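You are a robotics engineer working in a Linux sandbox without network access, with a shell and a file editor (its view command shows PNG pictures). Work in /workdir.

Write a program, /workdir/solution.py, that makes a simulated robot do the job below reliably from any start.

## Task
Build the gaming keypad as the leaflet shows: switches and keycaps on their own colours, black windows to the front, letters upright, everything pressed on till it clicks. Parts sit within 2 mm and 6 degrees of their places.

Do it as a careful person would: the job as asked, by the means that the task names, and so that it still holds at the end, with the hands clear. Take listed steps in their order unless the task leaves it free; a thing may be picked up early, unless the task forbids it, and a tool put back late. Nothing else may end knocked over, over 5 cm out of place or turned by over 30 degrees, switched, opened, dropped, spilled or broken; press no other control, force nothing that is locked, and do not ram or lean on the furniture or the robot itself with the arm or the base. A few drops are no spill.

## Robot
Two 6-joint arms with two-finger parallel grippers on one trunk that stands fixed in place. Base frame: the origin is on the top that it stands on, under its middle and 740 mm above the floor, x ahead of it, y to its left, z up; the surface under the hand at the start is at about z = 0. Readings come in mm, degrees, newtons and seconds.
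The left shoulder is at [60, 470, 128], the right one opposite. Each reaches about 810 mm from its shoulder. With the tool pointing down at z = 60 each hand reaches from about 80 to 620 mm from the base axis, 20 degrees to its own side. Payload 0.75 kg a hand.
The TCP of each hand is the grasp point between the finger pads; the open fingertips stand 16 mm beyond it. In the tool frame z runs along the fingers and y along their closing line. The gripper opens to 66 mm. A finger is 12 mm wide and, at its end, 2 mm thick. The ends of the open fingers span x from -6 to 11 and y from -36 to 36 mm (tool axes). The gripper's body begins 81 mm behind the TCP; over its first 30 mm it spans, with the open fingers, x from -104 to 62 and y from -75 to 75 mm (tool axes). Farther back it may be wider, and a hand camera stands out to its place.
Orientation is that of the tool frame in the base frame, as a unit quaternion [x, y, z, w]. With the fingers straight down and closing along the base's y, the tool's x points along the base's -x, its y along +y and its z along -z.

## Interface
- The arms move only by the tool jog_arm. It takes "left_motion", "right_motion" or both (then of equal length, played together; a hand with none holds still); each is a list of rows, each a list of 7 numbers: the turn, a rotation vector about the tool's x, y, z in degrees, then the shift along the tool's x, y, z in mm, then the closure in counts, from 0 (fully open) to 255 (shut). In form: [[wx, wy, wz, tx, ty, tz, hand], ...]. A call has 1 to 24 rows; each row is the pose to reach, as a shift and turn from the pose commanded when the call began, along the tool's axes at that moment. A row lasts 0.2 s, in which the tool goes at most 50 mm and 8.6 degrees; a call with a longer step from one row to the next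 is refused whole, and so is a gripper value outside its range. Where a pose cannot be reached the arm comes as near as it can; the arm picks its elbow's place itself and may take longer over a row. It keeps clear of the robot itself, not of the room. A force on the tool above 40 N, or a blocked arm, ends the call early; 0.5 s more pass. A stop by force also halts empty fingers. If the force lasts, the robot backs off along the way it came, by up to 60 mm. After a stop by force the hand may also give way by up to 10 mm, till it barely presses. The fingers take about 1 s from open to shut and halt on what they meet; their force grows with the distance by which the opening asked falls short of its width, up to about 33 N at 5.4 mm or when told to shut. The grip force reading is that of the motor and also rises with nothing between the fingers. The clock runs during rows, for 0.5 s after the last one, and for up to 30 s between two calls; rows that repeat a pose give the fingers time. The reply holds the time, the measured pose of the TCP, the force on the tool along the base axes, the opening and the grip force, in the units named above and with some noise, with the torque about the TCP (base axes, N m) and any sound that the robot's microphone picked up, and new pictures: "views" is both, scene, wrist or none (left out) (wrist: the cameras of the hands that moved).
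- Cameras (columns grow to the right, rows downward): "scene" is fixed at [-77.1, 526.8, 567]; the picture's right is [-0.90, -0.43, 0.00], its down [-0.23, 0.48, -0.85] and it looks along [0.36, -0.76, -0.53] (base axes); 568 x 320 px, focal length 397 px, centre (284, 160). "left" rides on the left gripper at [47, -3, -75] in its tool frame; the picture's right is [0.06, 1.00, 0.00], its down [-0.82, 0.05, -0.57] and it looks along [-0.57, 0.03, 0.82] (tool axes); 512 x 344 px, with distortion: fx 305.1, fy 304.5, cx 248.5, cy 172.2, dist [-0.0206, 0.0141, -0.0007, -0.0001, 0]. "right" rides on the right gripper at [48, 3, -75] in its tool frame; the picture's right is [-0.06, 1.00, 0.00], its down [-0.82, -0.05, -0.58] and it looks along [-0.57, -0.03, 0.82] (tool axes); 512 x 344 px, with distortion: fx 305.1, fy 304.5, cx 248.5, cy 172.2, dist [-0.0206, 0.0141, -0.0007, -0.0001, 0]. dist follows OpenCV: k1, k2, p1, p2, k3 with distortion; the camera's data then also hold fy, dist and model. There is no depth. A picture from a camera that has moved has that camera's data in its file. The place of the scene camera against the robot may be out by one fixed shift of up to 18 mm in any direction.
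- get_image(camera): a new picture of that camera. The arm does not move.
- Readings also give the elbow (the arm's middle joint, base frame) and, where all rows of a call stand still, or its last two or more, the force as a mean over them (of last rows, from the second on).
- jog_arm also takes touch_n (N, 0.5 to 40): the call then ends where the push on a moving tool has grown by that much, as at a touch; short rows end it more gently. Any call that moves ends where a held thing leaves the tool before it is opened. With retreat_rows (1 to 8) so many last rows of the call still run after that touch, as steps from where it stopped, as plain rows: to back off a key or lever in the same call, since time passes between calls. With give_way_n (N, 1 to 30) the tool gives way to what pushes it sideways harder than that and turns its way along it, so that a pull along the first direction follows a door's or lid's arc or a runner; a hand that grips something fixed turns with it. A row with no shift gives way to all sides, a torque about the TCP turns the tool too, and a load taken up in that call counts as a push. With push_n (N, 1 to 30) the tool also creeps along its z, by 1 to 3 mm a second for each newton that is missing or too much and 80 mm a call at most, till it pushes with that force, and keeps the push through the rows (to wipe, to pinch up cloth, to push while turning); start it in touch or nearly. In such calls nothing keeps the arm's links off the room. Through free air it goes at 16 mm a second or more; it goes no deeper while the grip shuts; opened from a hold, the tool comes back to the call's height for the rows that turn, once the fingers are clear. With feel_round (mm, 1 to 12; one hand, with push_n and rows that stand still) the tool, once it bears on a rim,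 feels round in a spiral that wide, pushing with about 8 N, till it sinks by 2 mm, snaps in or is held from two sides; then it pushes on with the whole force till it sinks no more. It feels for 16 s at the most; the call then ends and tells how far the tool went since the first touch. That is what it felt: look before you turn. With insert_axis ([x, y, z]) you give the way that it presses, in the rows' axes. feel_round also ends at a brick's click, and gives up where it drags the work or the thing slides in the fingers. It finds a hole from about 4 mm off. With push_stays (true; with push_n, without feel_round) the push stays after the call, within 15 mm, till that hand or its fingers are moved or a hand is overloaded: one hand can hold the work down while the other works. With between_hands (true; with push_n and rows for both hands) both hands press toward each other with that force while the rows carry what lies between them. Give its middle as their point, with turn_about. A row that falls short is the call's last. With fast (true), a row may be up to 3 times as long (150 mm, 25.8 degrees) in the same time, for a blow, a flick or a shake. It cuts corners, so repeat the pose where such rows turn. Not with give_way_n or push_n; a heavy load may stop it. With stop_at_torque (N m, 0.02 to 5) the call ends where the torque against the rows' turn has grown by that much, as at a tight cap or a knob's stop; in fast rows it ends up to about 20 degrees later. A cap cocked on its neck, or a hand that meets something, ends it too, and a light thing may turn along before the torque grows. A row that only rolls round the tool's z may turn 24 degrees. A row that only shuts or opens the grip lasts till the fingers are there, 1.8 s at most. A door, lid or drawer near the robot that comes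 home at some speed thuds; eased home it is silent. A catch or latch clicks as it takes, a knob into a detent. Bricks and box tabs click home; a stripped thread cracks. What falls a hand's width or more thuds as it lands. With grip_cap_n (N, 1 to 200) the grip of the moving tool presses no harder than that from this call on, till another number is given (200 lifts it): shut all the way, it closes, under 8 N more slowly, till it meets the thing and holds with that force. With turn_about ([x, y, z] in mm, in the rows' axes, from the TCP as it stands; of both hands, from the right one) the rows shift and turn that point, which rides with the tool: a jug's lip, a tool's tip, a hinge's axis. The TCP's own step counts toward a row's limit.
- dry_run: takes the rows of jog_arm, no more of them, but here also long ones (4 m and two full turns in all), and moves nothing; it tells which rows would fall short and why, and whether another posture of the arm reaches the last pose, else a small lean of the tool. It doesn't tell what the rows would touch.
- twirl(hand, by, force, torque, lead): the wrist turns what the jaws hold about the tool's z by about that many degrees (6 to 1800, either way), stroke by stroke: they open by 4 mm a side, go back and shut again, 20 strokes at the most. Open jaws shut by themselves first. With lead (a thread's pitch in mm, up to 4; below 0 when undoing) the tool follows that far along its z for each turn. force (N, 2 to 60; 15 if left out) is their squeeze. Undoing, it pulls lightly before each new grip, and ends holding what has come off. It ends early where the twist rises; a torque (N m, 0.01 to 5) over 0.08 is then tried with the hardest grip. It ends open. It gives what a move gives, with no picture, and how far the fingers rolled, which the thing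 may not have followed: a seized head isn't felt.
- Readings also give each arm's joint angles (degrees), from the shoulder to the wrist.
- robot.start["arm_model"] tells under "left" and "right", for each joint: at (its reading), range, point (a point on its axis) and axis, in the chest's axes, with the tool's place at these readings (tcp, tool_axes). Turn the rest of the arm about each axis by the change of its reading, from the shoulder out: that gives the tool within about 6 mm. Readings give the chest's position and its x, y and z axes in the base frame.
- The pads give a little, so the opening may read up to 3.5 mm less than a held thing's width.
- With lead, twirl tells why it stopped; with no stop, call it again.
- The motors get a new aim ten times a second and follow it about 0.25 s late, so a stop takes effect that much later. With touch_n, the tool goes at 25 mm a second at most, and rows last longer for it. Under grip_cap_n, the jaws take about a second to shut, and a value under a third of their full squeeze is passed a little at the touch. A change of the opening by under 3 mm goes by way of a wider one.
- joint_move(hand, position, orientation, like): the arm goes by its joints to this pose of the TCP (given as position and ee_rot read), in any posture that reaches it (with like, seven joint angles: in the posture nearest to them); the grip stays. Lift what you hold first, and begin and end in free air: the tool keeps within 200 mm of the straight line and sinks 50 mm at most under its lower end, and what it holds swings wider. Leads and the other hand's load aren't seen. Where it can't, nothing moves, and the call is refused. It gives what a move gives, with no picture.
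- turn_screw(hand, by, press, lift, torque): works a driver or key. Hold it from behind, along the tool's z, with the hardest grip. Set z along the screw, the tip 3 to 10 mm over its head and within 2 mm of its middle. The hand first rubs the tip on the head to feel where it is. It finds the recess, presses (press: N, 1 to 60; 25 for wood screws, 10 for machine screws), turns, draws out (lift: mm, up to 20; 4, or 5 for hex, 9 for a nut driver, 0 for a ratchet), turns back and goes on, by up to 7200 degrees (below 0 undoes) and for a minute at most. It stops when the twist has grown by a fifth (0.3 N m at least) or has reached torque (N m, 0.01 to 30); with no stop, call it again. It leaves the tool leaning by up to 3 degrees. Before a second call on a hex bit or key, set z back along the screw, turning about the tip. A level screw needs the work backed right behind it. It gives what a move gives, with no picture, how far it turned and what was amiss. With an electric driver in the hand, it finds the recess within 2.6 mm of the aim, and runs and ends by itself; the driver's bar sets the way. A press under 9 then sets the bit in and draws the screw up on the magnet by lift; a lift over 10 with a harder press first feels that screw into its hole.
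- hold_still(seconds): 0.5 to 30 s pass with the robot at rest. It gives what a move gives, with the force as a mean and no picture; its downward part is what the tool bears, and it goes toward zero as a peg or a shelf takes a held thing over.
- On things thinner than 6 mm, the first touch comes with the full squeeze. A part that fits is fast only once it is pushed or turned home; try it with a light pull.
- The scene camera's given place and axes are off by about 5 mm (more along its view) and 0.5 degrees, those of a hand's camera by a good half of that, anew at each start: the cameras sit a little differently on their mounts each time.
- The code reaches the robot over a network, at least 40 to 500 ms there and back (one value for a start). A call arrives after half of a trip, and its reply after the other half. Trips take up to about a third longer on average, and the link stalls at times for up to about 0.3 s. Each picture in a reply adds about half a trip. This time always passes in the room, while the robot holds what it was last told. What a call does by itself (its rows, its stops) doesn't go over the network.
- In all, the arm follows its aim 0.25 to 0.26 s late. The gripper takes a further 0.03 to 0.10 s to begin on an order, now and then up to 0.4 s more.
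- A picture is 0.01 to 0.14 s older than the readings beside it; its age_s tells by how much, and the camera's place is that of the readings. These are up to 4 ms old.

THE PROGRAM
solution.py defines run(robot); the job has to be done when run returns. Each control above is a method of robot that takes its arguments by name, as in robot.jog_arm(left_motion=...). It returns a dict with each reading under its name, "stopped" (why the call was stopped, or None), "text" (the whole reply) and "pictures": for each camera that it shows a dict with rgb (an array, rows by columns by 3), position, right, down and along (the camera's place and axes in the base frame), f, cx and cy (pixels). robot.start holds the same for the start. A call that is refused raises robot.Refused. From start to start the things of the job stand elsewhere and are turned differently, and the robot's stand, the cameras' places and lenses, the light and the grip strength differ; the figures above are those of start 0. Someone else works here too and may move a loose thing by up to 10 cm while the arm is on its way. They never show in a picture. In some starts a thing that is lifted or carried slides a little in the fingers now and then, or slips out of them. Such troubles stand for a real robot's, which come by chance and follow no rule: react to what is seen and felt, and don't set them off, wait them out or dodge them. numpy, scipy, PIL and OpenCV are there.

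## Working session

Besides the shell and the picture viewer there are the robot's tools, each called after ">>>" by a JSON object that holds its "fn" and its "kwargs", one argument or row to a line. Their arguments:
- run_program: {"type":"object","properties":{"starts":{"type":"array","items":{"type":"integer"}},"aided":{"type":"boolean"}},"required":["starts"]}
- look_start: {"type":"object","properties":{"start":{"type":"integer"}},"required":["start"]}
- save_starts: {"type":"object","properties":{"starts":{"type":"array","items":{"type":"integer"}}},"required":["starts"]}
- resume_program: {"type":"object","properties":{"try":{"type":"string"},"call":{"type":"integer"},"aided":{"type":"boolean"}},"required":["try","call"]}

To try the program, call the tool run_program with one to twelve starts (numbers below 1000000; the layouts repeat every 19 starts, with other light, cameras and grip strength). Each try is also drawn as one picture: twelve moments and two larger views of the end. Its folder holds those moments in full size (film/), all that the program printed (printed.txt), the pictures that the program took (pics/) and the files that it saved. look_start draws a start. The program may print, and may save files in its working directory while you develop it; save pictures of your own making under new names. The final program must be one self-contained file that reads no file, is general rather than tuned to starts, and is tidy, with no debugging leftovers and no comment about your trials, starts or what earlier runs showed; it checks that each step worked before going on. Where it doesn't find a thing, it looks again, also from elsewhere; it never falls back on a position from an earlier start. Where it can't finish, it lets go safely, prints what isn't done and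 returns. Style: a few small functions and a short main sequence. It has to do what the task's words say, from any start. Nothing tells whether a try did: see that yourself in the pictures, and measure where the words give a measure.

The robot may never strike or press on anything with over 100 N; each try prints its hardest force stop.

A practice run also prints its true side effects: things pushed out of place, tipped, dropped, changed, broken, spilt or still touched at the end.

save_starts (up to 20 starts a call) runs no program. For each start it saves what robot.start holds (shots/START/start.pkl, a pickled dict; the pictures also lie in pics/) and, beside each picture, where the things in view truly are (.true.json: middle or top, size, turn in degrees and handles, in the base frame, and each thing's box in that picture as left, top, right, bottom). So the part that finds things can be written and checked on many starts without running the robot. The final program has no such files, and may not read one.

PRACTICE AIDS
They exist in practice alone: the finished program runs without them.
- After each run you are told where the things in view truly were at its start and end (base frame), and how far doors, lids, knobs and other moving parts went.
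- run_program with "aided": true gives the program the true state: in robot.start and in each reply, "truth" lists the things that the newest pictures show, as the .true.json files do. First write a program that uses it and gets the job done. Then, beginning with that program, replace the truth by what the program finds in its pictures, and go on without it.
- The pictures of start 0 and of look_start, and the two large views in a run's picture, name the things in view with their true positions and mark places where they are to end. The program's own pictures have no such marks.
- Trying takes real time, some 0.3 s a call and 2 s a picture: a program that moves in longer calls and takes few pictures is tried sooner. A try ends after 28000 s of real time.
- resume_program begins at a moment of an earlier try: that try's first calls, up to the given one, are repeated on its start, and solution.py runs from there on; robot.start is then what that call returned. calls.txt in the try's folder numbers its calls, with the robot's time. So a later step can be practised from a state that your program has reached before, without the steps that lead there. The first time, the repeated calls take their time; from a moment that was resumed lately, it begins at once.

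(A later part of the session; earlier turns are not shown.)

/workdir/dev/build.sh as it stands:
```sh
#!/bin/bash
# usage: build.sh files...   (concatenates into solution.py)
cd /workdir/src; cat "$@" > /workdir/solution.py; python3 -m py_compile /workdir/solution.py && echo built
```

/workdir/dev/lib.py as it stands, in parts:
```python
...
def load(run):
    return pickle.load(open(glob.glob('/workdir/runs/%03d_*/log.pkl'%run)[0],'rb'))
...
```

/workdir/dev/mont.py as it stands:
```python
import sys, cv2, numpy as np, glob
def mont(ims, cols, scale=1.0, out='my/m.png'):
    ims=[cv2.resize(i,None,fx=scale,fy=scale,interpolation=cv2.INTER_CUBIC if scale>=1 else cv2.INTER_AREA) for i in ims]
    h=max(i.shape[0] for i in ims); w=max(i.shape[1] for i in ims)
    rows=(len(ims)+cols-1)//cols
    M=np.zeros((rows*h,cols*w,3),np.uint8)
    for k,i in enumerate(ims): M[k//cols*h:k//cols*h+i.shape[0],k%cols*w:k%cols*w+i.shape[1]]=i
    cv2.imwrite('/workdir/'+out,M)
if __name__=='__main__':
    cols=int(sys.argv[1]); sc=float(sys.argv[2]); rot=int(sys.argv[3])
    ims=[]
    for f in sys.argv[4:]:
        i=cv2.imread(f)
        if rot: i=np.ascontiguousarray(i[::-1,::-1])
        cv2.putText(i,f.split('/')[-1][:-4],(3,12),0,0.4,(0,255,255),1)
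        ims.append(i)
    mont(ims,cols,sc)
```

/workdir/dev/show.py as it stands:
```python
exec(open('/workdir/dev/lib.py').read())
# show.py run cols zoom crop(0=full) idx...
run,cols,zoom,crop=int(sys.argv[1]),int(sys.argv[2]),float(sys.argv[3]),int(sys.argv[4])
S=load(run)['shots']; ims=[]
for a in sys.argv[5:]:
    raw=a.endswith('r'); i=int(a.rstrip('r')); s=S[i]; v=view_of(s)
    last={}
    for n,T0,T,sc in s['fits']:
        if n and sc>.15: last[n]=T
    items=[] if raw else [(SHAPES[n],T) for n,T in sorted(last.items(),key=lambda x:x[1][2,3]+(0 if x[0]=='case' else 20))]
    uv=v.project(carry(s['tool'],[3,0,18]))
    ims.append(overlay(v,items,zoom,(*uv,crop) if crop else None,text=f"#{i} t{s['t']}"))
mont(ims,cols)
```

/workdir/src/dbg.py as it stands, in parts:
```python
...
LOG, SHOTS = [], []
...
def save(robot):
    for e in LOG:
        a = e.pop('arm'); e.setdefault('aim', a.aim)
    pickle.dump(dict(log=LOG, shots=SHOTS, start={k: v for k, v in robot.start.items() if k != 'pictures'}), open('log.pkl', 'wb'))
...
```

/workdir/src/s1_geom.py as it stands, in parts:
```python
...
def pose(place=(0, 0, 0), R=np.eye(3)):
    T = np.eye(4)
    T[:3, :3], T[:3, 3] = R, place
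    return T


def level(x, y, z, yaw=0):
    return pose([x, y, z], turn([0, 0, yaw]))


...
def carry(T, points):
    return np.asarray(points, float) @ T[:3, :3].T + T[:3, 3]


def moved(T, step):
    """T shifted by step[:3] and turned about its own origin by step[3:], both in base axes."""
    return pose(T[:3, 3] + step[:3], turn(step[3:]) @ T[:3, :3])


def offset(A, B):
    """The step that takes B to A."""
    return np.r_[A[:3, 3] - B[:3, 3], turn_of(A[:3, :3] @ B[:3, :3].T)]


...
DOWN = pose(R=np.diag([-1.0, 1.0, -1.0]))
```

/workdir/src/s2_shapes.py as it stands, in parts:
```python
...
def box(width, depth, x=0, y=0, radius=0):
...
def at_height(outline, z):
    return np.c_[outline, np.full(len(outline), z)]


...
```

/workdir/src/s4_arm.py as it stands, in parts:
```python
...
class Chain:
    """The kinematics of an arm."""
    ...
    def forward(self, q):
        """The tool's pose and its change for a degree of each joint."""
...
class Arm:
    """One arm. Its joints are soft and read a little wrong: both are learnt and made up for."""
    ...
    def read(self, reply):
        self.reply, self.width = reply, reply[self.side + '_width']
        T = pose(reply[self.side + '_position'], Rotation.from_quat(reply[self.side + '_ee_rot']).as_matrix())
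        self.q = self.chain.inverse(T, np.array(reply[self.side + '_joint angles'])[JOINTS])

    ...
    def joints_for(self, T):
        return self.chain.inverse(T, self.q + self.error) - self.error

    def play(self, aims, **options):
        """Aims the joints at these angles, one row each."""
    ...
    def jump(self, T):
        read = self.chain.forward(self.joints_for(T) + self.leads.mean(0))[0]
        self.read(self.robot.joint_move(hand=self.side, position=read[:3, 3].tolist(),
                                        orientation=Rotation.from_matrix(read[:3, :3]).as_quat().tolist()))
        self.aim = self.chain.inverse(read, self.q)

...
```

>>> {"fn": "resume_program", "kwargs": {
  "try": "009_start3",
  "call": 120
}}

```text
start 3: the program ran to its end; ended at 271 s after 150 calls; force stops 0; side effects: none; picture: runs/010_start3/film.png
truly, at the start (base frame, mm): keypad case middle [243.0, 56.0, 23.0], turned -89.0 degrees; red key switch middle [222.0, 255.0, 14.0], turned -89.0 degrees; yellow key switch middle [269.0, 233.0, 14.0], turned -89.0 degrees; green key switch middle [224.0, 165.0, 14.0], turned -89.0 degrees; blue key switch middle [270.0, 188.0, 14.0], turned -89.0 degrees; white key switch middle [208.0, 214.0, 14.0], turned -9.0 degrees; red keycap middle [277.0, -76.0, 11.0], turned -89.0 degrees; yellow keycap middle [228.0, -42.0, 11.0], turned 96.0 degrees; green keycap middle [278.0, -121.0, 11.0], turned -89.0 degrees; blue keycap middle [231.0, -145.0, 11.0], turned -89.0 degrees; white keycap middle [213.0, -105.0, 11.0], turned -148.0 degrees; keypad top frame middle [325.0, 57.0, 17.0], turned -89.0 degrees; volume knob middle [280.0, 150.0, 14.0], turned 176.0 degrees; small beige work board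 middle [281.0, 56.0, 7.0], turned -89.0 degrees; keypad leaflet middle [528.0, 74.0, 133.0], turned -96.0 degrees; red t-shirt middle [463.0, 413.0, 44.0]
truly, at the end (base frame, mm): keypad case middle [243.0, 55.0, 23.0], turned -88.0 degrees; red key switch middle [241.0, 105.0, 25.0], turned -89.0 degrees; yellow key switch middle [269.0, 233.0, 14.0], turned -89.0 degrees; blue key switch middle [243.0, 48.0, 25.0], turned -84.0 degrees; white key switch middle [208.0, 214.0, 14.0], turned -9.0 degrees; red keycap middle [241.0, 105.0, 34.0], turned -89.0 degrees; yellow keycap middle [228.0, -42.0, 11.0], turned 96.0 degrees; green keycap middle [243.0, 67.0, 35.0], turned -88.0 degrees; blue keycap middle [243.0, 48.0, 34.0], turned -88.0 degrees; white keycap middle [213.0, -105.0, 11.0], turned -148.0 degrees; keypad top frame middle [243.0, 55.0, 26.0], turned -88.0 degrees; volume knob middle [280.0, 150.0, 14.0], turned 176.0 degrees; small beige work board middle [282.0, 56.0, 7.0], turned -89.0 degrees; red t-shirt middle [463.0, 413.0, 44.0]; keypad leaflet middle [528.0, 74.0, 133.0], turned -96.0 degrees
se moved [ 0.52 -0.36  0.41  0.01 -0.48 -0.22] 0.56 slip [ 0.02 -0.05 -0.04] 0.76 rel [ 0.4   5.51  6.71 -0.06  0.26 -0.63]
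[-0.13  0.86  0.88  0.15  0.02  0.06]
3 [-0.78  2.84  4.46  0.19  0.33 -0.06] [0.0, 1.3, 1.7]
0 [-0.83  3.07  4.16  0.26  0.25 -0.06] [-0.6, -1.3, 4.9]
f 5 [0.14 2.94 4.3  0.34 0.   0.02] [-1.1, -2.6, 2.2] 17.2
f 9 [-0.04  3.31  4.09  0.5  -0.01  0.02] [0.0, -0.8, 6.6] 17.2
f 14 [ 0.29  3.36  3.91  0.42 -0.08  0.02] [-0.3, -0.8, 12.3] 17.2
 #21 case moved [-0.89  0.01  0.09 -0.01  0.06 -0.07] 0.55 slip [-0.03  0.   -0.  ] 0.77 rel [ 0.33  4.24  3.84  0.52  0.19 -0.17]
== try (0, 1.2, 0)
[-0.   -0.22 -0.37  0.12  0.03  0.  ]
 #22 case moved [ 0.36  0.04 -0.08 -0.05  0.26  0.19] 0.6 slip [ 0.31  0.14 -0.43] 0.75 rel [ 0.14  0.64  6.88 -0.5  -0.41 -0.44]
[-0.74  0.06  0.21 -0.06  0.16  0.2 ]
3 [-0.36 -0.    2.76  0.01  0.22 -0.03] [-0.3, -3.2, 2.7]
0 [-0.77  0.31  2.69 -0.08 -0.02 -0.03] [-3.5, -8.2, 3.3]
f 5 [-0.77  0.31  2.59 -0.08 -0.02 -0.03] [-1.5, -2.3, 4.8] 17.2
f 9 [-0.45  0.16  2.51 -0.16 -0.1  -0.03] [-1.5, -4.5, 7.0] 17.2
   ! right 230.8 None snap
f 14 [-0.23  0.05  1.22 -0.25 -0.18  0.13] [-2.0, -2.5, 13.2] 17.2
 #23 case moved [-0.06  0.14 -0.2  -0.06  0.13  0.06] 0.58 slip [ 0.71  0.15 -0.86] 0.81 rel [ 0.62 -0.07  2.29 -0.69 -1.36  0.98]
end [ 0.16 -0.1   2.25  0.55  0.46  0.62] 0.5525289271417289 0.842037767841479
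frame high [-3.72  1.68  2.2   0.04 -0.17  2.63] 0.784388512663949
frame low [-0.04 -0.23  0.    0.14  0.02 -0.05] 0.8011566025716796 miss [ 0.52  0.04  2.96  0.25 -0.1  -0.08]
width 47.3
held [ 0.04 -0.04 -0.36  0.02 -0.15 -0.13] 0.8643953892220485 [0.02 0.05 0.07 0.07 0.2  0.03]
 #28 case moved [0. 0. 0. 0. 0. 0.] 0.0 slip [-0.09 -0.    0.02] 0.8 rel [ 0.13 -1.03 11.75 -0.21 -0.74 -0.  ]
== try (0, 0, 0)
[-0.8  -0.69 -3.05 -0.06  0.13  0.08]
 #29 case moved [0. 0. 0. 0. 0. 0.] 0.0 slip [-0.02  0.    0.02] 0.71 rel [-0.7   0.84 22.03 -0.03  0.09 -0.08]
[ 0.63 -0.    1.26  0.   -0.11 -0.08]
16 [ 1.21 -1.08 12.19 -0.2  -0.4  -0.17] [-0.7, -2.0, 0.2]
13 [-1.01  0.16 12.29  0.14  0.24 -0.08] [2.0, 5.9, -1.2]
f 5 [-0.17 -0.05  8.11  0.06  0.16 -0.  ] [0.5, 0.5, 0.1] 47.3
f 9 [ 0.85 -0.58  1.86 -0.11 -0.16 -0.09] [0.5, 0.5, 2.2] 47.3
   ! right 266.9 None snap
f 14 [ 0.82 -0.41  0.83  0.06 -0.   -0.09] [-1.1, -1.1, 13.9] 47.3
 #30 case moved [0. 0. 0. 0. 0. 0.] 0.0 slip [ 0.03 -0.04 -0.23] 0.66 rel [ 0.86 -0.37  1.06  0.74 -0.51 -0.14]
end [ 0.01  0.18  1.08  1.64 -1.41 -1.45] 0.07819359034193549 0.6977190501159658
```

```bash
cd /workdir; cat runs/010_start3/printed.txt | head -68 | cut -c1-150;  python3 dev/show.py 10 4 1.9 95 5r 7r 8r 14r 15r 16r 23r 24r 27r 28r 30r 31r
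```

```text
['stopped', 'text', 't', 'left_position', 'left_ee_rot', 'left_wrist_force', 'left_wrist_torque', 'left_width', 'left_gripper_force', 'left_joint angl
case [-1.1   0.65 -0.05  0.05 -0.45  2.63] 0.6533230488875614
[ 0.   -0.23  0.06  0.16  1.34 -0.  ] [240.02  56.36  22.81] 0.042680718521651166
case [-0.41 -0.66 -0.1  -0.04 -0.12 -0.05] 0.6513683380762045
[ 0.   -0.24  0.05  0.25  1.36  0.  ] [239.23  55.78  22.76] 0.08144454634751934
red cap high [-4.89 -0.06  1.06 -1.61 -0.1   2.6 ] 0.8184498197658495
red cap low [-0.08  0.09  0.71 -1.98 -0.09  0.26] 0.7227893378529094 miss [ 0.04  1.16  1.16 -1.8  -0.13  0.5 ]
width 17.3
held [-0.07 -0.03  0.14 -0.81  3.03 -0.43] 0.8606917084041342 [0.08 0.14 0.24 0.61 0.59 0.38]
 #5 case moved [ 1.8   1.19 -0.14  0.78  0.15 -0.32] 0.68 slip [-0.12 -0.03  0.33] 0.72 rel [ 0.58 -4.09 19.32  0.75  0.11  0.85]
== try (0, 0, 0)
[ 0.52  0.07  3.82  0.26  0.01 -0.14]
 #6 case moved [-0.14 -0.15  0.05 -0.21  0.09  0.46] 0.69 slip [ 0.79  0.06 -1.  ] 0.76 rel [ 0.9  -0.07  3.28 -0.02 -1.29 -0.66]
[ 0.63  0.89  0.15  0.32 -0.27 -0.08]
3 [ 0.46 -0.26  3.45 -0.05 -0.23 -0.01] [1.5, 5.1, 1.1]
0 [ 0.39 -0.19  3.13 -0.12  0.02 -0.01] [0.9, 4.6, 2.3]
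f 5 [ 0.61 -0.34  2.94 -0.21 -0.06 -0.09] [0.2, -1.6, 5.3] 17.3
   ! right 155.2 None snap
f 9 [ 0.95 -0.7   1.87 -0.38 -0.22 -0.08] [-0.8, -2.9, 8.4] 17.3
 #7 case moved [-0.49 -0.23  0.19 -0.15  0.11 -0.05] 0.69 slip [ 1.25 -0.05 -1.65] 0.7 rel [ 2.15 -0.24  3.36  0.87 -1.96 -0.49]
end [ 1.11 -0.01  2.2   0.87 -5.74 -0.45] 0.5914524490389214 0.7864641678649285
green cap high [-4.75  0.27  0.62 -0.84 -0.17  2.42] 0.8227951288516907
green cap low [-0.15 -0.12  0.58 -1.2   0.06  0.35] 0.7730962098458481 miss [-0.06  0.    0.77 -0.97 -0.1   0.35]
width 16.2
held [ 3.11 -0.1   3.06 -1.    2.55  0.03] 0.8649410596176529 [0.08 0.13 0.26 0.83 0.55 0.42]
 #12 case moved [-1.15 -0.79  0.18 -0.4  -0.21  0.16] 0.61 slip [ 0.2  -0.04 -0.57] 0.73 rel [-0.25  0.68  8.98  0.09  1.17 -0.43]
== try (2, 0, 0)
[ 0.21 -0.25  0.02 -0.04  0.06 -0.05]
 #13 case moved [-0.22  0.09  0.15  0.01 -0.11  0.07] 0.61 slip [ 0.08 -0.01  0.  ] 0.8 rel [ 1.91  0.1   5.82  0.06 -0.29  0.05]
[-0.06 -0.2  -0.3   0.29  0.08 -0.05]
3 [ 1.52 -0.12  5.43  0.24  0.19  0.04] [1.9, 6.2, 3.1]
   ! right 181.5 None snap
0 [ 1.2   0.07  2.67  0.    0.6  -0.2 ] [-2.0, -1.8, 3.8]
 #14 case moved [ 0.01 -0.33  0.13 -0.03 -0.39 -0.12] 0.55 slip [ 0.2   0.04 -0.26] 0.79 rel [ 1.09  0.09  2.79 -0.66  0.24  0.06]
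end [ 0.37 -0.04  2.82  0.55 -2.8   0.71] 0.5392455004863543 0.7667299097501737
blue cap high [-4.33  0.19  0.32 -0.32  0.74  2.68] 0.8130735965530022
blue cap low [ 0.31 -0.32  0.71 -0.76  0.33  0.15] 0.7873287949142038 miss [-0.11  0.03  1.72 -0.8   0.4   0.01]
width 17.2
held [ 0.48 -0.23 -1.11  1.3   0.83  0.37] 0.8252025464946783 [0.09 0.14 0.25 0.65 0.61 0.43]
 #19 case moved [-0.61 -0.41 -0.24 -0.19  0.84  0.28] 0.59 slip [-0.08 -0.11  0.41] 0.77 rel [-0.89 -1.46  8.1   0.22  1.02  1.14]
== try (0, 2, 0)
[-3.87  0.57 -1.09 -0.14  0.1   0.41]
 #20 case moved [ 0.52 -0.36  0.41  0.01 -0.48 -0.22] 0.56 slip [ 0.02 -0.05 -0.04] 0.76 rel [ 0.4   5.51  6.71 -0.06  0.26 -0.63]
[-0.13  0.86  0.88  0.15  0.02  0.06]
3 [-0.78  2.84  4.46  0.19  0.33 -0.06] [0.0, 1.3, 1.7]
0 [-0.83  3.07  4.16  0.26  0.25 -0.06] [-0.6, -1.3, 4.9]
f 5 [0.14 2.94 4.3  0.34 0.   0.02] [-1.1, -2.6, 2.2] 17.2
f 9 [-0.04  3.31  4.09  0.5  -0.01  0.02] [0.0, -0.8, 6.6] 17.2
f 14 [ 0.29  3.36  3.91  0.42 -0.08  0.02] [-0.3, -0.8, 12.3] 17.2
 #21 case moved [-0.89  0.01  0.09 -0.01  0.06 -0.07] 0.55 slip [-0.03  0.   -0.  ] 0.77 rel [ 0.33  4.24  3.84  0.52  0.19 -0.17]
== try (0, 1.2, 0)
[-0.   -0.22 -0.37  0.12  0.03  0.  ]
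 #22 case moved [ 0.36  0.04 -0.08 -0.05  0.26  0.19] 0.6 slip [ 0.31  0.14 -0.43] 0.75 rel [ 0.14  0.64  6.88 -0.5  -0.41 -0.44]
[-0.74  0.06  0.21 -0.06  0.16  0.2 ]
3 [-0.36 -0.    2.76  0.01  0.22 -0.03] [-0.3, -3.2, 2.7]
0 [-0.77  0.31  2.69 -0.08 -0.02 -0.03] [-3.5, -8.2, 3.3]
f 5 [-0.77  0.31  2.59 -0.08 -0.02 -0.03] [-1.5, -2.3, 4.8] 17.2
f 9 [-0.45  0.16  2.51 -0.16 -0.1  -0.03] [-1.5, -4.5, 7.0] 17.2
   ! right 230.8 None snap
f 14 [-0.23  0.05  1.22 -0.25 -0.18  0.13] [-2.0, -2.5, 13.2] 17.2
 #23 case moved [-0.06  0.14 -0.2  -0.06  0.13  0.06] 0.58 slip [ 0.71  0.15 -0.86] 0.81 rel [ 0.62 -0.07  2.29 -0.69 -1.36  0.98]
end [ 0.16 -0.1   2.25  0.55  0.46  0.62] 0.5525289271417289 0.842037767841479
frame high [-3.72  1.68  2.2   0.04 -0.17  2.63] 0.784388512663949
frame low [-0.04 -0.23  0.    0.14  0.02 -0.05] 0.8011566025716796 miss [ 0.52  0.04  2.96  0.25 -0.1  -0.08]
width 47.3
held [ 0.04 -0.04 -0.36  0.02 -0.15 -0.13] 0.8643953892220485 [0.02 0.05 0.07 0.07 0.2  0.03]
 #28 case moved [0. 0. 0. 0. 0. 0.] 0.0 slip [-0.09 -0.    0.02] 0.8 rel [ 0.13 -1.03 11.75 -0.21 -0.74 -0.  ]
== try (0, 0, 0)
```

View /workdir/my/m.png

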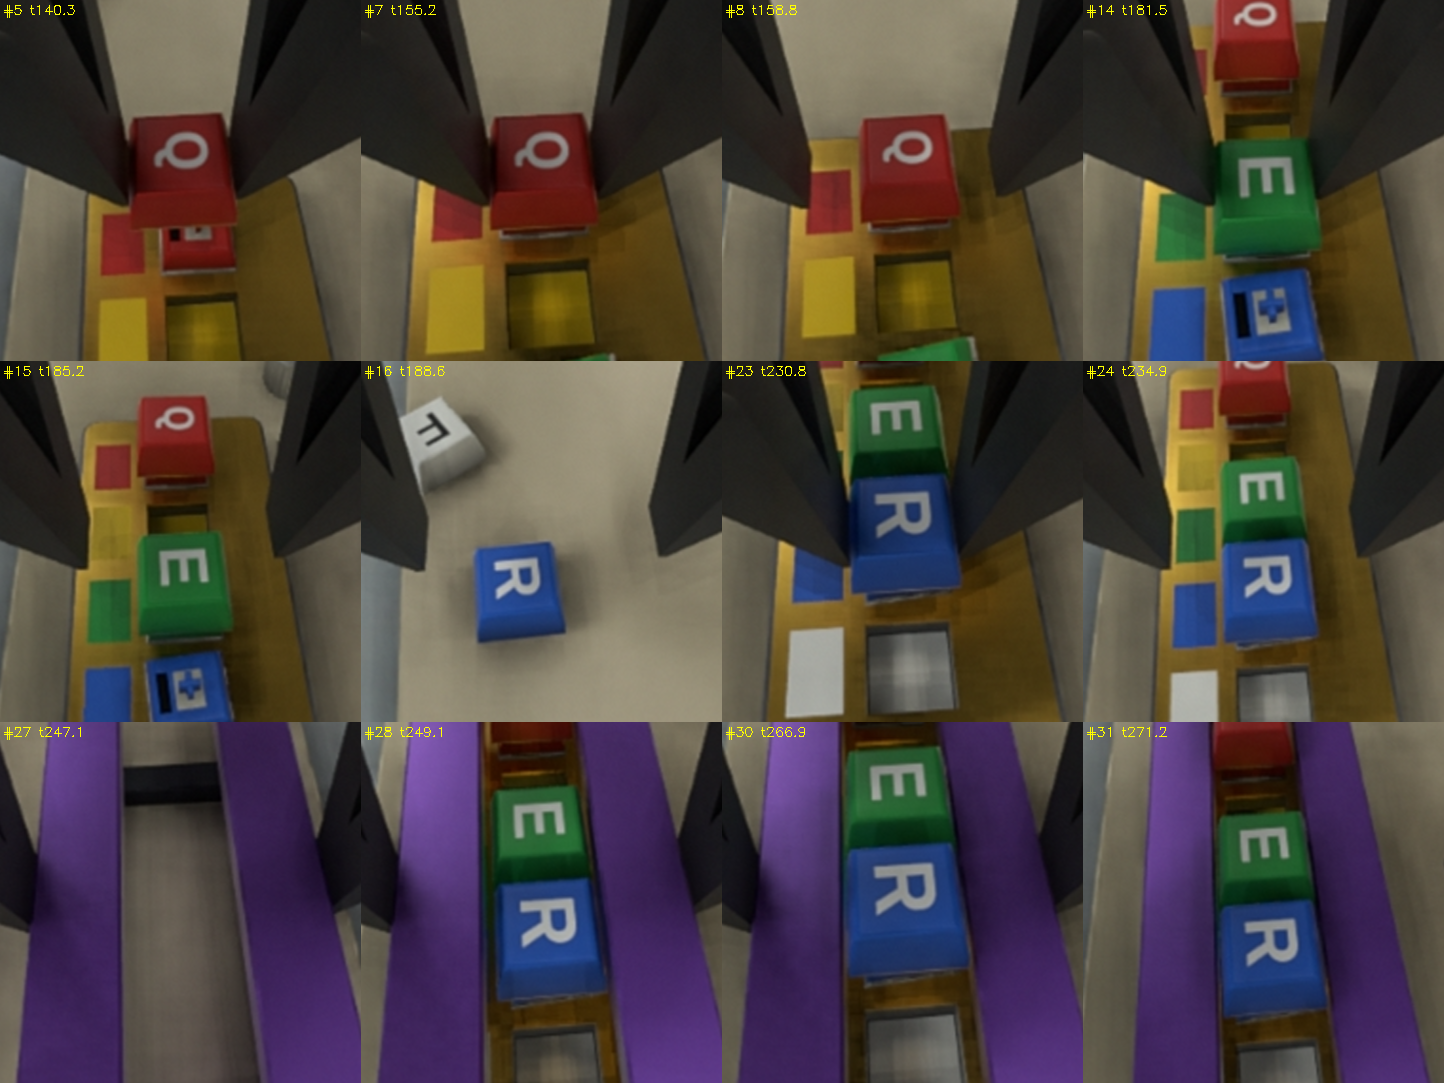

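```bash
cd /workdir/src
cat > x2.py <<'E'
def run(robot):
  try:
    rng = np.random.default_rng(0)
    L, R = Arm(robot, 'left'), Arm(robot, 'right')
    L.jump(pose([250, 300, 150]) @ DOWN)
    A = R
    T0 = level(243, 20, 75, 90) @ DOWN
    A.jump(T0); q0 = A.joints_for(T0); mid = np.array([0, -.45, -.22, 0, 0, 0])
    band = np.array([.3, .7, .45, .3, .3, .45])
    def tag(t, goal): LOG[-1]['tag'] = t; LOG[-1]['goal'] = goal
    for k in range(24):
        A.play([q0 + mid + band * (0.25 * k if k < 8 else 0.25 * (16 - k))]); tag('ramp', q0)
    for k in range(3): A.play([A.aim]); tag('hold', q0)
    for mode in ('dither', 'dither2', 'back', 'direct', 'fastback'):
        for k in range(9):
            goal = A.joints_for(moved(T0, np.r_[rng.uniform(-2, 2, 3), rng.uniform(-.5, .5, 3)]))
            a = goal + mid
            if mode == 'dither': rows = [a + band * s * (-1) ** i for i, s in enumerate(np.linspace(3, 0, 10))]
            if mode == 'dither2': rows = [a + band * s * (-1) ** i for i, s in enumerate(np.linspace(1.6, 0, 7)) for _ in (0, 1)]
            if mode == 'back': rows = [a + band * s * np.array([1, 1, 1, 1, -1, 1]) for s in (-4, -4, -3, -2, -1, 0, 1)]
            if mode == 'fastback': rows = [a + band * s * np.array([1, 1, 1, 1, -1, 1]) for s in (-4, -4, 1)]
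            if mode == 'direct': rows = [a + band * np.sign(goal - A.q)]
            A.play(rows); tag(mode, goal)
            if k < 2: A.play([A.aim]); tag(mode + ' wait', goal)
  finally:
    save(robot)
E
../dev/build.sh s[0-4]*.py dbg.py x2.py
```

```text
built
```

>>> {"fn": "run_program", "kwargs": {
  "starts": [3]
}}

```text
start 3: the program crashed; ended at 24 s after 30 calls; force stops 0; side effects: none; picture: runs/011_start3/film.png
truly, at the start (base frame, mm): keypad case middle [243.0, 56.0, 23.0], turned -89.0 degrees; red key switch middle [222.0, 255.0, 14.0], turned -89.0 degrees; yellow key switch middle [269.0, 233.0, 14.0], turned -89.0 degrees; green key switch middle [224.0, 165.0, 14.0], turned -89.0 degrees; blue key switch middle [270.0, 188.0, 14.0], turned -89.0 degrees; white key switch middle [208.0, 214.0, 14.0], turned -9.0 degrees; red keycap middle [277.0, -76.0, 11.0], turned -89.0 degrees; yellow keycap middle [228.0, -42.0, 11.0], turned 96.0 degrees; green keycap middle [278.0, -121.0, 11.0], turned -89.0 degrees; blue keycap middle [231.0, -145.0, 11.0], turned -89.0 degrees; white keycap middle [213.0, -105.0, 11.0], turned -148.0 degrees; keypad top frame middle [325.0, 57.0, 17.0], turned -89.0 degrees; volume knob middle [280.0, 150.0, 14.0], turned 176.0 degrees; small beige work board middle [281.0, 56.0, 7.0], turned -89.0 degrees; keypad leaflet middle [528.0, 74.0, 133.0], turned -96.0 degrees; red t-shirt middle [463.0, 413.0, 44.0]
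truly, at the end (base frame, mm): keypad case middle [243.0, 56.0, 23.0], turned -89.0 degrees; red key switch middle [222.0, 255.0, 14.0], turned -89.0 degrees; yellow key switch middle [269.0, 233.0, 14.0], turned -89.0 degrees; green key switch middle [224.0, 165.0, 14.0], turned -89.0 degrees; blue key switch middle [270.0, 188.0, 14.0], turned -89.0 degrees; white key switch middle [208.0, 214.0, 14.0], turned -9.0 degrees; red keycap middle [277.0, -76.0, 11.0], turned -89.0 degrees; yellow keycap middle [228.0, -42.0, 11.0], turned 96.0 degrees; green keycap middle [278.0, -121.0, 11.0], turned -89.0 degrees; blue keycap middle [231.0, -145.0, 11.0], turned -89.0 degrees; white keycap middle [213.0, -105.0, 11.0], turned -148.0 degrees; keypad top frame middle [325.0, 57.0, 17.0], turned -89.0 degrees; volume knob middle [280.0, 150.0, 14.0], turned 176.0 degrees; small beige work board middle [281.0, 56.0, 7.0], turned -89.0 degrees; red t-shirt middle [463.0, 413.0, 44.0]; keypad leaflet middle [528.0, 74.0, 133.0], turned -96.0 degrees
Traceback (most recent call last):
  File "solution.py", line 542, in run
    A.play(rows); tag(mode, goal)
    ~~~~~~^^^^^^
  File "solution.py", line 414, in play
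    self.read(self.robot.jog_arm(**{self.side + '_motion': rows}, **options))
              ~~~~~~~~~~~~~~~~~~^^^^^^^^^^^^^^^^^^^^^^^^^^^^^^^^^^^^^^^^^^^^
Refused: row 2 steps farther than a row can; nothing moved
```

```bash
cd /workdir; cat > dev/an3.py <<'E'
exec(open('dev/lib.py').read())
D=load(int(sys.argv[1])); ch=Chain(D['start'],'right'); by={}
for e in D['log']:
    if 'tag' in e: by.setdefault(e['tag'],[]).append(e)
for t,es in by.items():
    print(t)
    E=np.array([e['q']-e['goal'] for e in es])
    if t in('ramp','hold') or 'wait' in t:
        for e in es: print('  ',e['aim']-e['goal'],e['q']-e['goal'])
    else:
        X=np.array([offset(ch.forward(e['q'])[0],ch.forward(e['goal'])[0]) for e in es])
        print('  first',E[0],E[1],'\n  mean',E.mean(0),'sd',E.std(0),'\n  cart mean',X.mean(0),'sd',X.std(0))
E
python3 dev/an3.py 11
```

```text
ramp
   [ 0.   -0.45 -0.22  0.    0.    0.  ] [-0.18 -0.11  0.25  0.01 -0.4   0.23]
   [ 0.08 -0.28 -0.11  0.07  0.08  0.11] [-0.15  0.53  0.11  0.01  0.48  0.25]
   [ 0.15 -0.1   0.01  0.15  0.15  0.23] [-0.12  0.39  0.61  0.08 -0.28  0.19]
   [0.22 0.07 0.12 0.22 0.22 0.34] [-0.04  0.49  0.79  0.18 -0.35  0.25]
   [0.3  0.25 0.23 0.3  0.3  0.45] [0.11 0.8  0.96 0.1  0.09 0.26]
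   [0.38 0.42 0.34 0.38 0.38 0.56] [0.21 1.06 0.84 0.19 0.42 0.33]
   [0.45 0.6  0.46 0.45 0.45 0.68] [0.22 1.08 0.97 0.25 0.11 0.33]
   [0.53 0.77 0.57 0.53 0.53 0.79] [0.2  1.1  0.95 0.51 0.12 0.26]
   [0.6  0.95 0.68 0.6  0.6  0.9 ] [0.35 1.61 0.94 0.43 0.8  0.5 ]
   [0.53 0.77 0.57 0.53 0.53 0.79] [0.39 1.67 0.98 0.43 0.7  0.54]
   [0.45 0.6  0.46 0.45 0.45 0.68] [0.39 1.68 0.78 0.33 0.94 0.57]
   [0.38 0.42 0.34 0.38 0.38 0.56] [0.37 1.66 0.8  0.33 0.68 0.54]
   [0.3  0.25 0.23 0.3  0.3  0.45] [0.41 1.62 0.74 0.33 0.78 0.59]
   [0.22 0.07 0.12 0.22 0.22 0.34] [0.39 1.65 0.65 0.34 0.33 0.48]
   [ 0.15 -0.1   0.01  0.15  0.15  0.23] [0.37 1.56 0.79 0.03 0.15 0.53]
   [ 0.08 -0.28 -0.11  0.07  0.08  0.11] [0.36 1.58 0.72 0.03 0.21 0.52]
   [ 0.   -0.45 -0.22  0.    0.    0.  ] [ 0.35  1.58  0.66 -0.07  0.07  0.53]
   [-0.08 -0.62 -0.33 -0.07 -0.08 -0.11] [ 0.26  1.56  0.23 -0.27  0.36  0.48]
   [-0.15 -0.8  -0.45 -0.15 -0.15 -0.23] [ 0.14  1.12  0.25 -0.19 -0.4  -0.14]
   [-0.22 -0.98 -0.56 -0.22 -0.22 -0.34] [ 0.09  1.17  0.17 -0.31 -0.06 -0.17]
   [-0.3  -1.15 -0.67 -0.3  -0.3  -0.45] [ 0.05  1.08  0.13 -0.36 -0.04 -0.2 ]
   [-0.38 -1.33 -0.78 -0.38 -0.38 -0.56] [-0.02  0.77  0.18 -0.54 -0.45 -0.23]
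   [-0.45 -1.5  -0.89 -0.45 -0.45 -0.68] [-0.07  0.71 -0.05 -0.59 -0.27 -0.28]
   [-0.53 -1.68 -1.01 -0.53 -0.53 -0.79] [-0.37  0.73 -0.42 -0.43 -0.12 -0.45]
hold
   [-0.53 -1.68 -1.01 -0.53 -0.53 -0.79] [-0.38  0.75 -0.51 -0.43 -0.05 -0.46]
   [-0.53 -1.68 -1.01 -0.53 -0.53 -0.79] [-0.38  0.64 -0.4  -0.47 -0.16 -0.45]
   [-0.53 -1.68 -1.01 -0.53 -0.53 -0.79] [-0.39  0.66 -0.48 -0.47 -0.09 -0.46]
```

```bash
cd /workdir/src
python3 - <<'E'
s=open('x2.py').read()
s=s.replace("mid = np.array([0, -.45, -.22, 0, 0, 0])","mid = np.array([0, -1.5, -.55, 0, 0, 0])").replace("band = np.array([.3, .7, .45, .3, .3, .45])","band = np.array([.25, .85, -.3, .2, .2, .35])")
s=s.replace("    for k in range(24):\n        A.play([q0 + mid + band * (0.25 * k if k < 8 else 0.25 * (16 - k))]); tag('ramp', q0)\n    for k in range(3): A.play([A.aim]); tag('hold', q0)\n","    for k in range(6): A.read(robot.hold_still(seconds=0.5)); tag('hold', q0)\n")
s=s.replace("np.linspace(3, 0, 10)","np.linspace(2.2, 0, 10)").replace("band * np.sign(goal - A.q)","abs(band) * np.sign(goal - A.q)").replace("(-4, -4, -3, -2, -1, 0, 1)","(-3, -3, -2.2, -1.4, -.6, .2, 1)").replace("(-4, -4, 1)","(-3, -3, 1)").replace("np.array([1, 1, 1, 1, -1, 1])","1")
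s=s.replace("if k < 2:","if k < 3:")
open('x2.py','w').write(s)
E
../dev/build.sh s[0-4]*.py dbg.py x2.py
```

```text
built
```

>>> {"fn": "run_program", "kwargs": {
  "starts": [3]
}}

```text
start 3: the program ran to its end; ended at 110 s after 68 calls; force stops 0; side effects: none; picture: runs/012_start3/film.png
truly, at the start (base frame, mm): keypad case middle [243.0, 56.0, 23.0], turned -89.0 degrees; red key switch middle [222.0, 255.0, 14.0], turned -89.0 degrees; yellow key switch middle [269.0, 233.0, 14.0], turned -89.0 degrees; green key switch middle [224.0, 165.0, 14.0], turned -89.0 degrees; blue key switch middle [270.0, 188.0, 14.0], turned -89.0 degrees; white key switch middle [208.0, 214.0, 14.0], turned -9.0 degrees; red keycap middle [277.0, -76.0, 11.0], turned -89.0 degrees; yellow keycap middle [228.0, -42.0, 11.0], turned 96.0 degrees; green keycap middle [278.0, -121.0, 11.0], turned -89.0 degrees; blue keycap middle [231.0, -145.0, 11.0], turned -89.0 degrees; white keycap middle [213.0, -105.0, 11.0], turned -148.0 degrees; keypad top frame middle [325.0, 57.0, 17.0], turned -89.0 degrees; volume knob middle [280.0, 150.0, 14.0], turned 176.0 degrees; small beige work board middle [281.0, 56.0, 7.0], turned -89.0 degrees; keypad leaflet middle [528.0, 74.0, 133.0], turned -96.0 degrees; red t-shirt middle [463.0, 413.0, 44.0]
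truly, at the end (base frame, mm): keypad case middle [243.0, 56.0, 23.0], turned -89.0 degrees; red key switch middle [222.0, 255.0, 14.0], turned -89.0 degrees; yellow key switch middle [269.0, 233.0, 14.0], turned -89.0 degrees; green key switch middle [224.0, 165.0, 14.0], turned -89.0 degrees; blue key switch middle [270.0, 188.0, 14.0], turned -89.0 degrees; white key switch middle [208.0, 214.0, 14.0], turned -9.0 degrees; red keycap middle [277.0, -76.0, 11.0], turned -89.0 degrees; yellow keycap middle [228.0, -42.0, 11.0], turned 96.0 degrees; green keycap middle [278.0, -121.0, 11.0], turned -89.0 degrees; blue keycap middle [231.0, -145.0, 11.0], turned -89.0 degrees; white keycap middle [213.0, -105.0, 11.0], turned -148.0 degrees; keypad top frame middle [325.0, 57.0, 17.0], turned -89.0 degrees; volume knob middle [280.0, 150.0, 14.0], turned 176.0 degrees; small beige work board middle [281.0, 56.0, 7.0], turned -89.0 degrees; red t-shirt middle [463.0, 413.0, 44.0]; keypad leaflet middle [528.0, 74.0, 133.0], turned -96.0 degrees
```

```bash
cd /workdir; sed -i "s/for e in es: print('  ',e\['aim'\]-e\['goal'\],e\['q'\]-e\['goal'\])/for e in es: print('  ',e['q']-e['goal'],'moved',e['q']-D['log'][[id(x) for x in D['log']].index(id(e))-1]['q'])/" dev/an3.py; python3 dev/an3.py 12
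```

```text
hold
   [-0.13  0.01  0.08 -0.05 -0.19  0.28] moved [ 0.01  0.04  0.03  0.   -0.07 -0.23]
   [-0.13 -0.01  0.16 -0.05 -0.25  0.29] moved [ 0.01 -0.02  0.08 -0.   -0.06  0.01]
   [-0.16 -0.07  0.31  0.06 -0.4   0.15] moved [-0.03 -0.05  0.16  0.11 -0.15 -0.13]
   [-0.13  0.07  0.17  0.   -0.24  0.2 ] moved [ 0.03  0.14 -0.15 -0.06  0.16  0.04]
   [-0.12  0.05  0.24  0.   -0.29  0.2 ] moved [ 0.01 -0.02  0.08 -0.   -0.05  0.01]
   [-0.12  0.03  0.32  0.   -0.35  0.21] moved [ 0.01 -0.02  0.08 -0.   -0.05  0.01]
dither
  first [ 0.01  0.13  0.13  0.06 -0.15  0.01] [ 0.03  0.09 -0.22  0.03  0.09 -0.15] 
  mean [ 0.03  0.03 -0.06 -0.02  0.05  0.03] sd [0.06 0.18 0.16 0.08 0.14 0.1 ] 
  cart mean [-0.21  0.14  0.03 -0.03 -0.01  0.01] sd [0.51 0.78 1.25 0.14 0.11 0.1 ]
dither wait
   [ 0.01  0.07  0.21  0.06 -0.18  0.01] moved [ 0.   -0.06  0.08 -0.   -0.02  0.  ]
   [ 0.02  0.11 -0.28  0.03  0.13 -0.15] moved [-0.01  0.03 -0.06 -0.    0.04 -0.01]
   [ 0.11 -0.03 -0.07  0.01  0.2  -0.01] moved [-0.   -0.   -0.01 -0.    0.02  0.  ]
dither2
  first [ 0.   -0.14 -0.12 -0.25  0.31  0.01] [ 0.03 -0.14  0.   -0.03 -0.14  0.2 ] 
  mean [-0.02 -0.21 -0.02 -0.13 -0.04  0.02] sd [0.07 0.21 0.12 0.09 0.18 0.15] 
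  cart mean [ 0.76  0.14  2.05  0.21 -0.21 -0.02] sd [0.59 0.51 1.67 0.16 0.09 0.13]
dither2 wait
   [ 0.01 -0.12 -0.15 -0.25  0.33  0.01] moved [ 0.    0.02 -0.04  0.    0.02  0.  ]
   [ 0.03 -0.14 -0.01 -0.03 -0.12  0.2 ] moved [ 0.   -0.   -0.01  0.    0.02 -0.  ]
   [ 0.01 -0.47 -0.05 -0.14  0.05  0.06] moved [ 0.01 -0.01  0.01 -0.   -0.01  0.01]
back
  first [-0.05 -0.24  0.12 -0.   -0.03  0.12] [ 0.06 -0.19  0.17 -0.09  0.22  0.3 ] 
  mean [-0.05 -0.21  0.25  0.03  0.04  0.05] sd [0.08 0.11 0.14 0.09 0.17 0.17] 
  cart mean [-0.08 -1.11  0.65 -0.07  0.05 -0.1 ] sd [0.56 0.4  0.8  0.17 0.09 0.16]
back wait
   [-0.02  0.1  -0.1   0.09  0.31  0.13] moved [ 0.03  0.34 -0.22  0.09  0.34  0.01]
   [ 0.06 -0.08  0.02 -0.04  0.36  0.28] moved [-0.    0.11 -0.15  0.05  0.15 -0.01]
   [-0.07 -0.09  0.1   0.1   0.17 -0.27] moved [-0.    0.1  -0.16  0.05  0.16 -0.01]
direct
  first [-0.02 -0.2   0.32  0.12 -0.02  0.24] [-0.05 -0.1  -0.32  0.19 -0.01 -0.24] 
  mean [-0.1  -0.32  0.29  0.04 -0.15 -0.03] sd [0.06 0.2  0.48 0.17 0.28 0.16] 
  cart mean [ 0.56 -0.72  1.43  0.18 -0.03 -0.07] sd [0.97 1.41 1.73 0.3  0.21 0.18]
direct wait
   [-0.01 -0.07  0.16  0.12  0.01  0.25] moved [ 0.01  0.14 -0.16  0.    0.03  0.01]
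   [-0.01 -0.2  -0.23  0.04 -0.07 -0.17] moved [ 0.04 -0.1   0.1  -0.16 -0.06  0.07]
   [-0.16 -0.69  0.97  0.3  -0.63 -0.13] moved [-0.02 -0.01  0.01  0.   -0.   -0.02]
fastback
  first [-0.15 -0.34  0.34  0.03  0.12 -0.2 ] [-0.12 -0.16  0.11  0.22  0.19 -0.18] 
  mean [-0.13 -0.23 -0.08  0.03  0.27 -0.14] sd [0.1  0.17 0.32 0.09 0.29 0.19] 
  cart mean [ 0.91 -0.75  2.57  0.05  0.01 -0.  ] sd [0.91 1.16 1.74 0.35 0.17 0.14]
fastback wait
   [-0.14 -0.25  0.18  0.18  0.25 -0.22] moved [ 0.01  0.09 -0.16  0.15  0.13 -0.02]
   [-0.08 -0.13  0.03  0.22  0.24 -0.13] moved [ 0.04  0.04 -0.08 -0.    0.05  0.04]
   [ 0.07  0.02 -0.36  0.09  0.76  0.26] moved [ 0.04  0.24 -0.28  0.1   0.26  0.1 ]
```

```bash
cd /workdir; cat > dev/an4.py <<'E'
exec(open('dev/lib.py').read())
rows={'left':[],'right':[]}
for run in map(int,sys.argv[1:]):
    D=load(run); last={}; ch={s:Chain(D['start'],s) for s in rows}
    for e in D['log']:
        s=e['side']
        if s in last and e.get('aim') is not None and not e['r'].get('stopped') and abs(e['r'][s+'_wrist_force'][2])<2.5:
            T=ch[s].forward(e['q'])[0]; r=np.linalg.norm(T[:2,3]-ch[s].points[0,:2])
            rows[s].append((r,T[2,3],e['q']-last[s],e['aim']-e['q'],e['q']))
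        last[s]=e['q']
for s,R in rows.items():
    if not R: continue
    r=np.array([x[0] for x in R]); d=np.array([x[2] for x in R]); l=np.array([x[3] for x in R])
    for j in range(6):
        m=np.abs(d[:,j])>.7; w=np.sign(d[m,j]); u=(r[m]-450)/100
        A=np.c_[np.ones(m.sum()),u,w,w*u]; c=np.linalg.lstsq(A,l[m,j],rcond=None)[0]
        print(s,j,m.sum(),c,'sd',(l[m,j]-A@c).std().round(2))
    for j in (1,2):
        m=np.abs(d[:,j])>.7; o=np.argsort(r[m])
        print(' '.join(f"{a:.0f}{'+' if b>0 else '-'}:{c:.1f}" for a,b,c in zip(r[m][o],d[m,j][o],l[m,j][o])))
E
python3 dev/an4.py 8 9 10; cat > dev/lay.py <<'E'
exec(open('dev/lib.py').read())
ims=[]
for s in range(19):
    th={}
    for f in glob.glob(f'shots/{s}/pics/*.true.json'):
        for t in json.load(open(f))['things']: th[t['name']]=t
    im=np.full((300,400,3),200,np.uint8)
    def px(p): return np.c_[200-(p[:,1]-50)*.48,280-p[:,0]*.48]
    for sy in (470,-470): cv2.circle(im,tuple(px(np.array([[60,sy]]))[0].astype(int)),int(565*.48),(255,255,255),1)
    cv2.circle(im,tuple(px(np.array([[0,0]]))[0].astype(int)),int(45*.48),(0,0,0),-1)
    for n,t in sorted(th.items(),key=lambda x:-np.prod(x[1].get('size',[1,1])[:2])):
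        if 'size' not in t: continue
        c=next((v for k,v in dict(board=(150,190,210),case=(0,140,190),frame=(160,40,120),knob=(90,90,90),red=(0,0,220),yellow=(0,230,230),green=(0,170,0),blue=(220,60,0),white=(255,255,255)).items() if k in n),(120,120,120))
        P=carry(level(*t['centre'],t['yaw']),at_height(box(*t['size'][:2]),0))
        cv2.fillPoly(im,[np.round(px(P)*8).astype(np.int32)],c,cv2.LINE_AA,3)
        if 'switch' in n: cv2.circle(im,tuple(np.round(px(np.array([t['centre']]))[0]).astype(int)),1,(0,0,0),-1)
    cv2.putText(im,str(s),(3,290),0,.6,(0,0,0),2); ims.append(im)
mont(ims,4)
E
python3 dev/lay.py
```

```text
left 0 18 [-1.46 -1.26  1.59  1.2 ] sd 1.58
left 1 34 [-1.01 -1.44  1.28  1.29] sd 2.95
left 2 32 [2.19 3.09 2.08 2.68] sd 7.21
left 3 9 [0.44 0.71 0.37 0.74] sd 0.42
left 4 40 [-1.01 -1.76  0.74  1.54] sd 3.83
left 5 29 [-0.38 -0.65  0.65  0.67] sd 1.29
250-:18.8 251-:-0.4 267-:0.6 268-:0.5 268-:-0.4 269-:-0.2 269+:0.4 269+:0.8 313-:0.8 315-:-0.6 317+:0.3 343-:0.6 345-:-0.9 345+:0.5 349-:0.5 351-:-0.6 352+:0.3 406+:0.2 406+:0.6 407-:-1.0 407+:0.2 407+:0.6 420-:-1.0 422-:-0.9 425+:0.3 427+:0.1 429+:0.1 440+:0.4 441+:0.3 441+:0.2 442-:-1.3 456+:0.3 456+:0.3 459-:-1.4
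250+:-44.5 251+:0.3 267+:0.2 268+:0.3 268-:-0.5 269-:-0.6 269+:0.5 269+:0.1 313+:0.1 315-:-0.7 343+:0.4 345-:-0.2 345+:0.5 349+:0.5 351-:-0.3 352+:0.7 406-:0.3 406-:0.2 407-:-0.1 407-:-0.6 420-:-0.5 422+:0.4 423+:0.5 425-:0.4 427+:0.8 429+:0.9 440-:0.8 441-:-0.3 441-:-0.3 442-:0.2 456-:0.5 459-:-0.1
right 0 17 [ 0.12 -0.26 -0.08  0.22] sd 1.04
right 1 39 [ 0.79 -0.69 -0.06  2.21] sd 6.5
right 2 47 [-3.58  0.61 -1.13  3.54] sd 11.04
right 3 6 [-1.11  1.13 -1.28  1.15] sd 0.05
right 4 48 [ 1.23 -0.03 -0.55  1.79] sd 5.1
right 5 23 [ 0.18 -0.23  0.15  0.18] sd 0.83
289-:35.8 292-:-1.1 293-:-1.3 371-:-1.6 373+:-0.1 374-:-0.1 374-:-1.4 417+:-0.3 419-:-2.0 420-:-0.4 453-:-1.8 454-:-1.8 454+:-0.4 456+:-0.3 457-:-1.9 461+:-0.4 462-:-1.9 556+:-0.3 556+:-0.6 562-:-1.7 568-:-2.2 569+:17.3 569-:-2.5 573+:16.8 575+:-0.6 576+:-0.6 593+:5.1 596+:2.4 596-:-2.2 597+:-1.4 597-:-1.8 598-:-2.6 605+:3.3 607+:0.1 609-:-1.9 609+:-0.1 610-:-3.1 610-:0.2 610+:-1.0
289+:-60.5 292+:0.1 293+:0.2 371-:-0.8 373+:-0.3 374+:-0.3 417+:-0.0 419-:-0.7 420+:-0.0 453-:-1.1 454-:-0.9 454+:0.1 456+:-0.2 457+:0.2 461-:-1.0 462+:0.1 556-:-0.7 556-:-0.8 558-:-0.2 562+:-0.2 562-:-0.8 562+:0.4 563+:-0.6 563-:-0.1 568+:-0.4 569-:-39.6 569+:0.3 573-:-38.8 574-:-0.9 575-:-0.6 576-:-0.0 593-:-15.2 596-:-7.1 596+:-0.8 597+:-1.2 597-:0.6 597+:-1.5 598+:0.1 605-:-10.6 607-:-2.1 609-:-0.9 609+:-0.4 609-:-1.7 609+:0.0 610+:2.1 610+:-3.1 610-:0.3
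```

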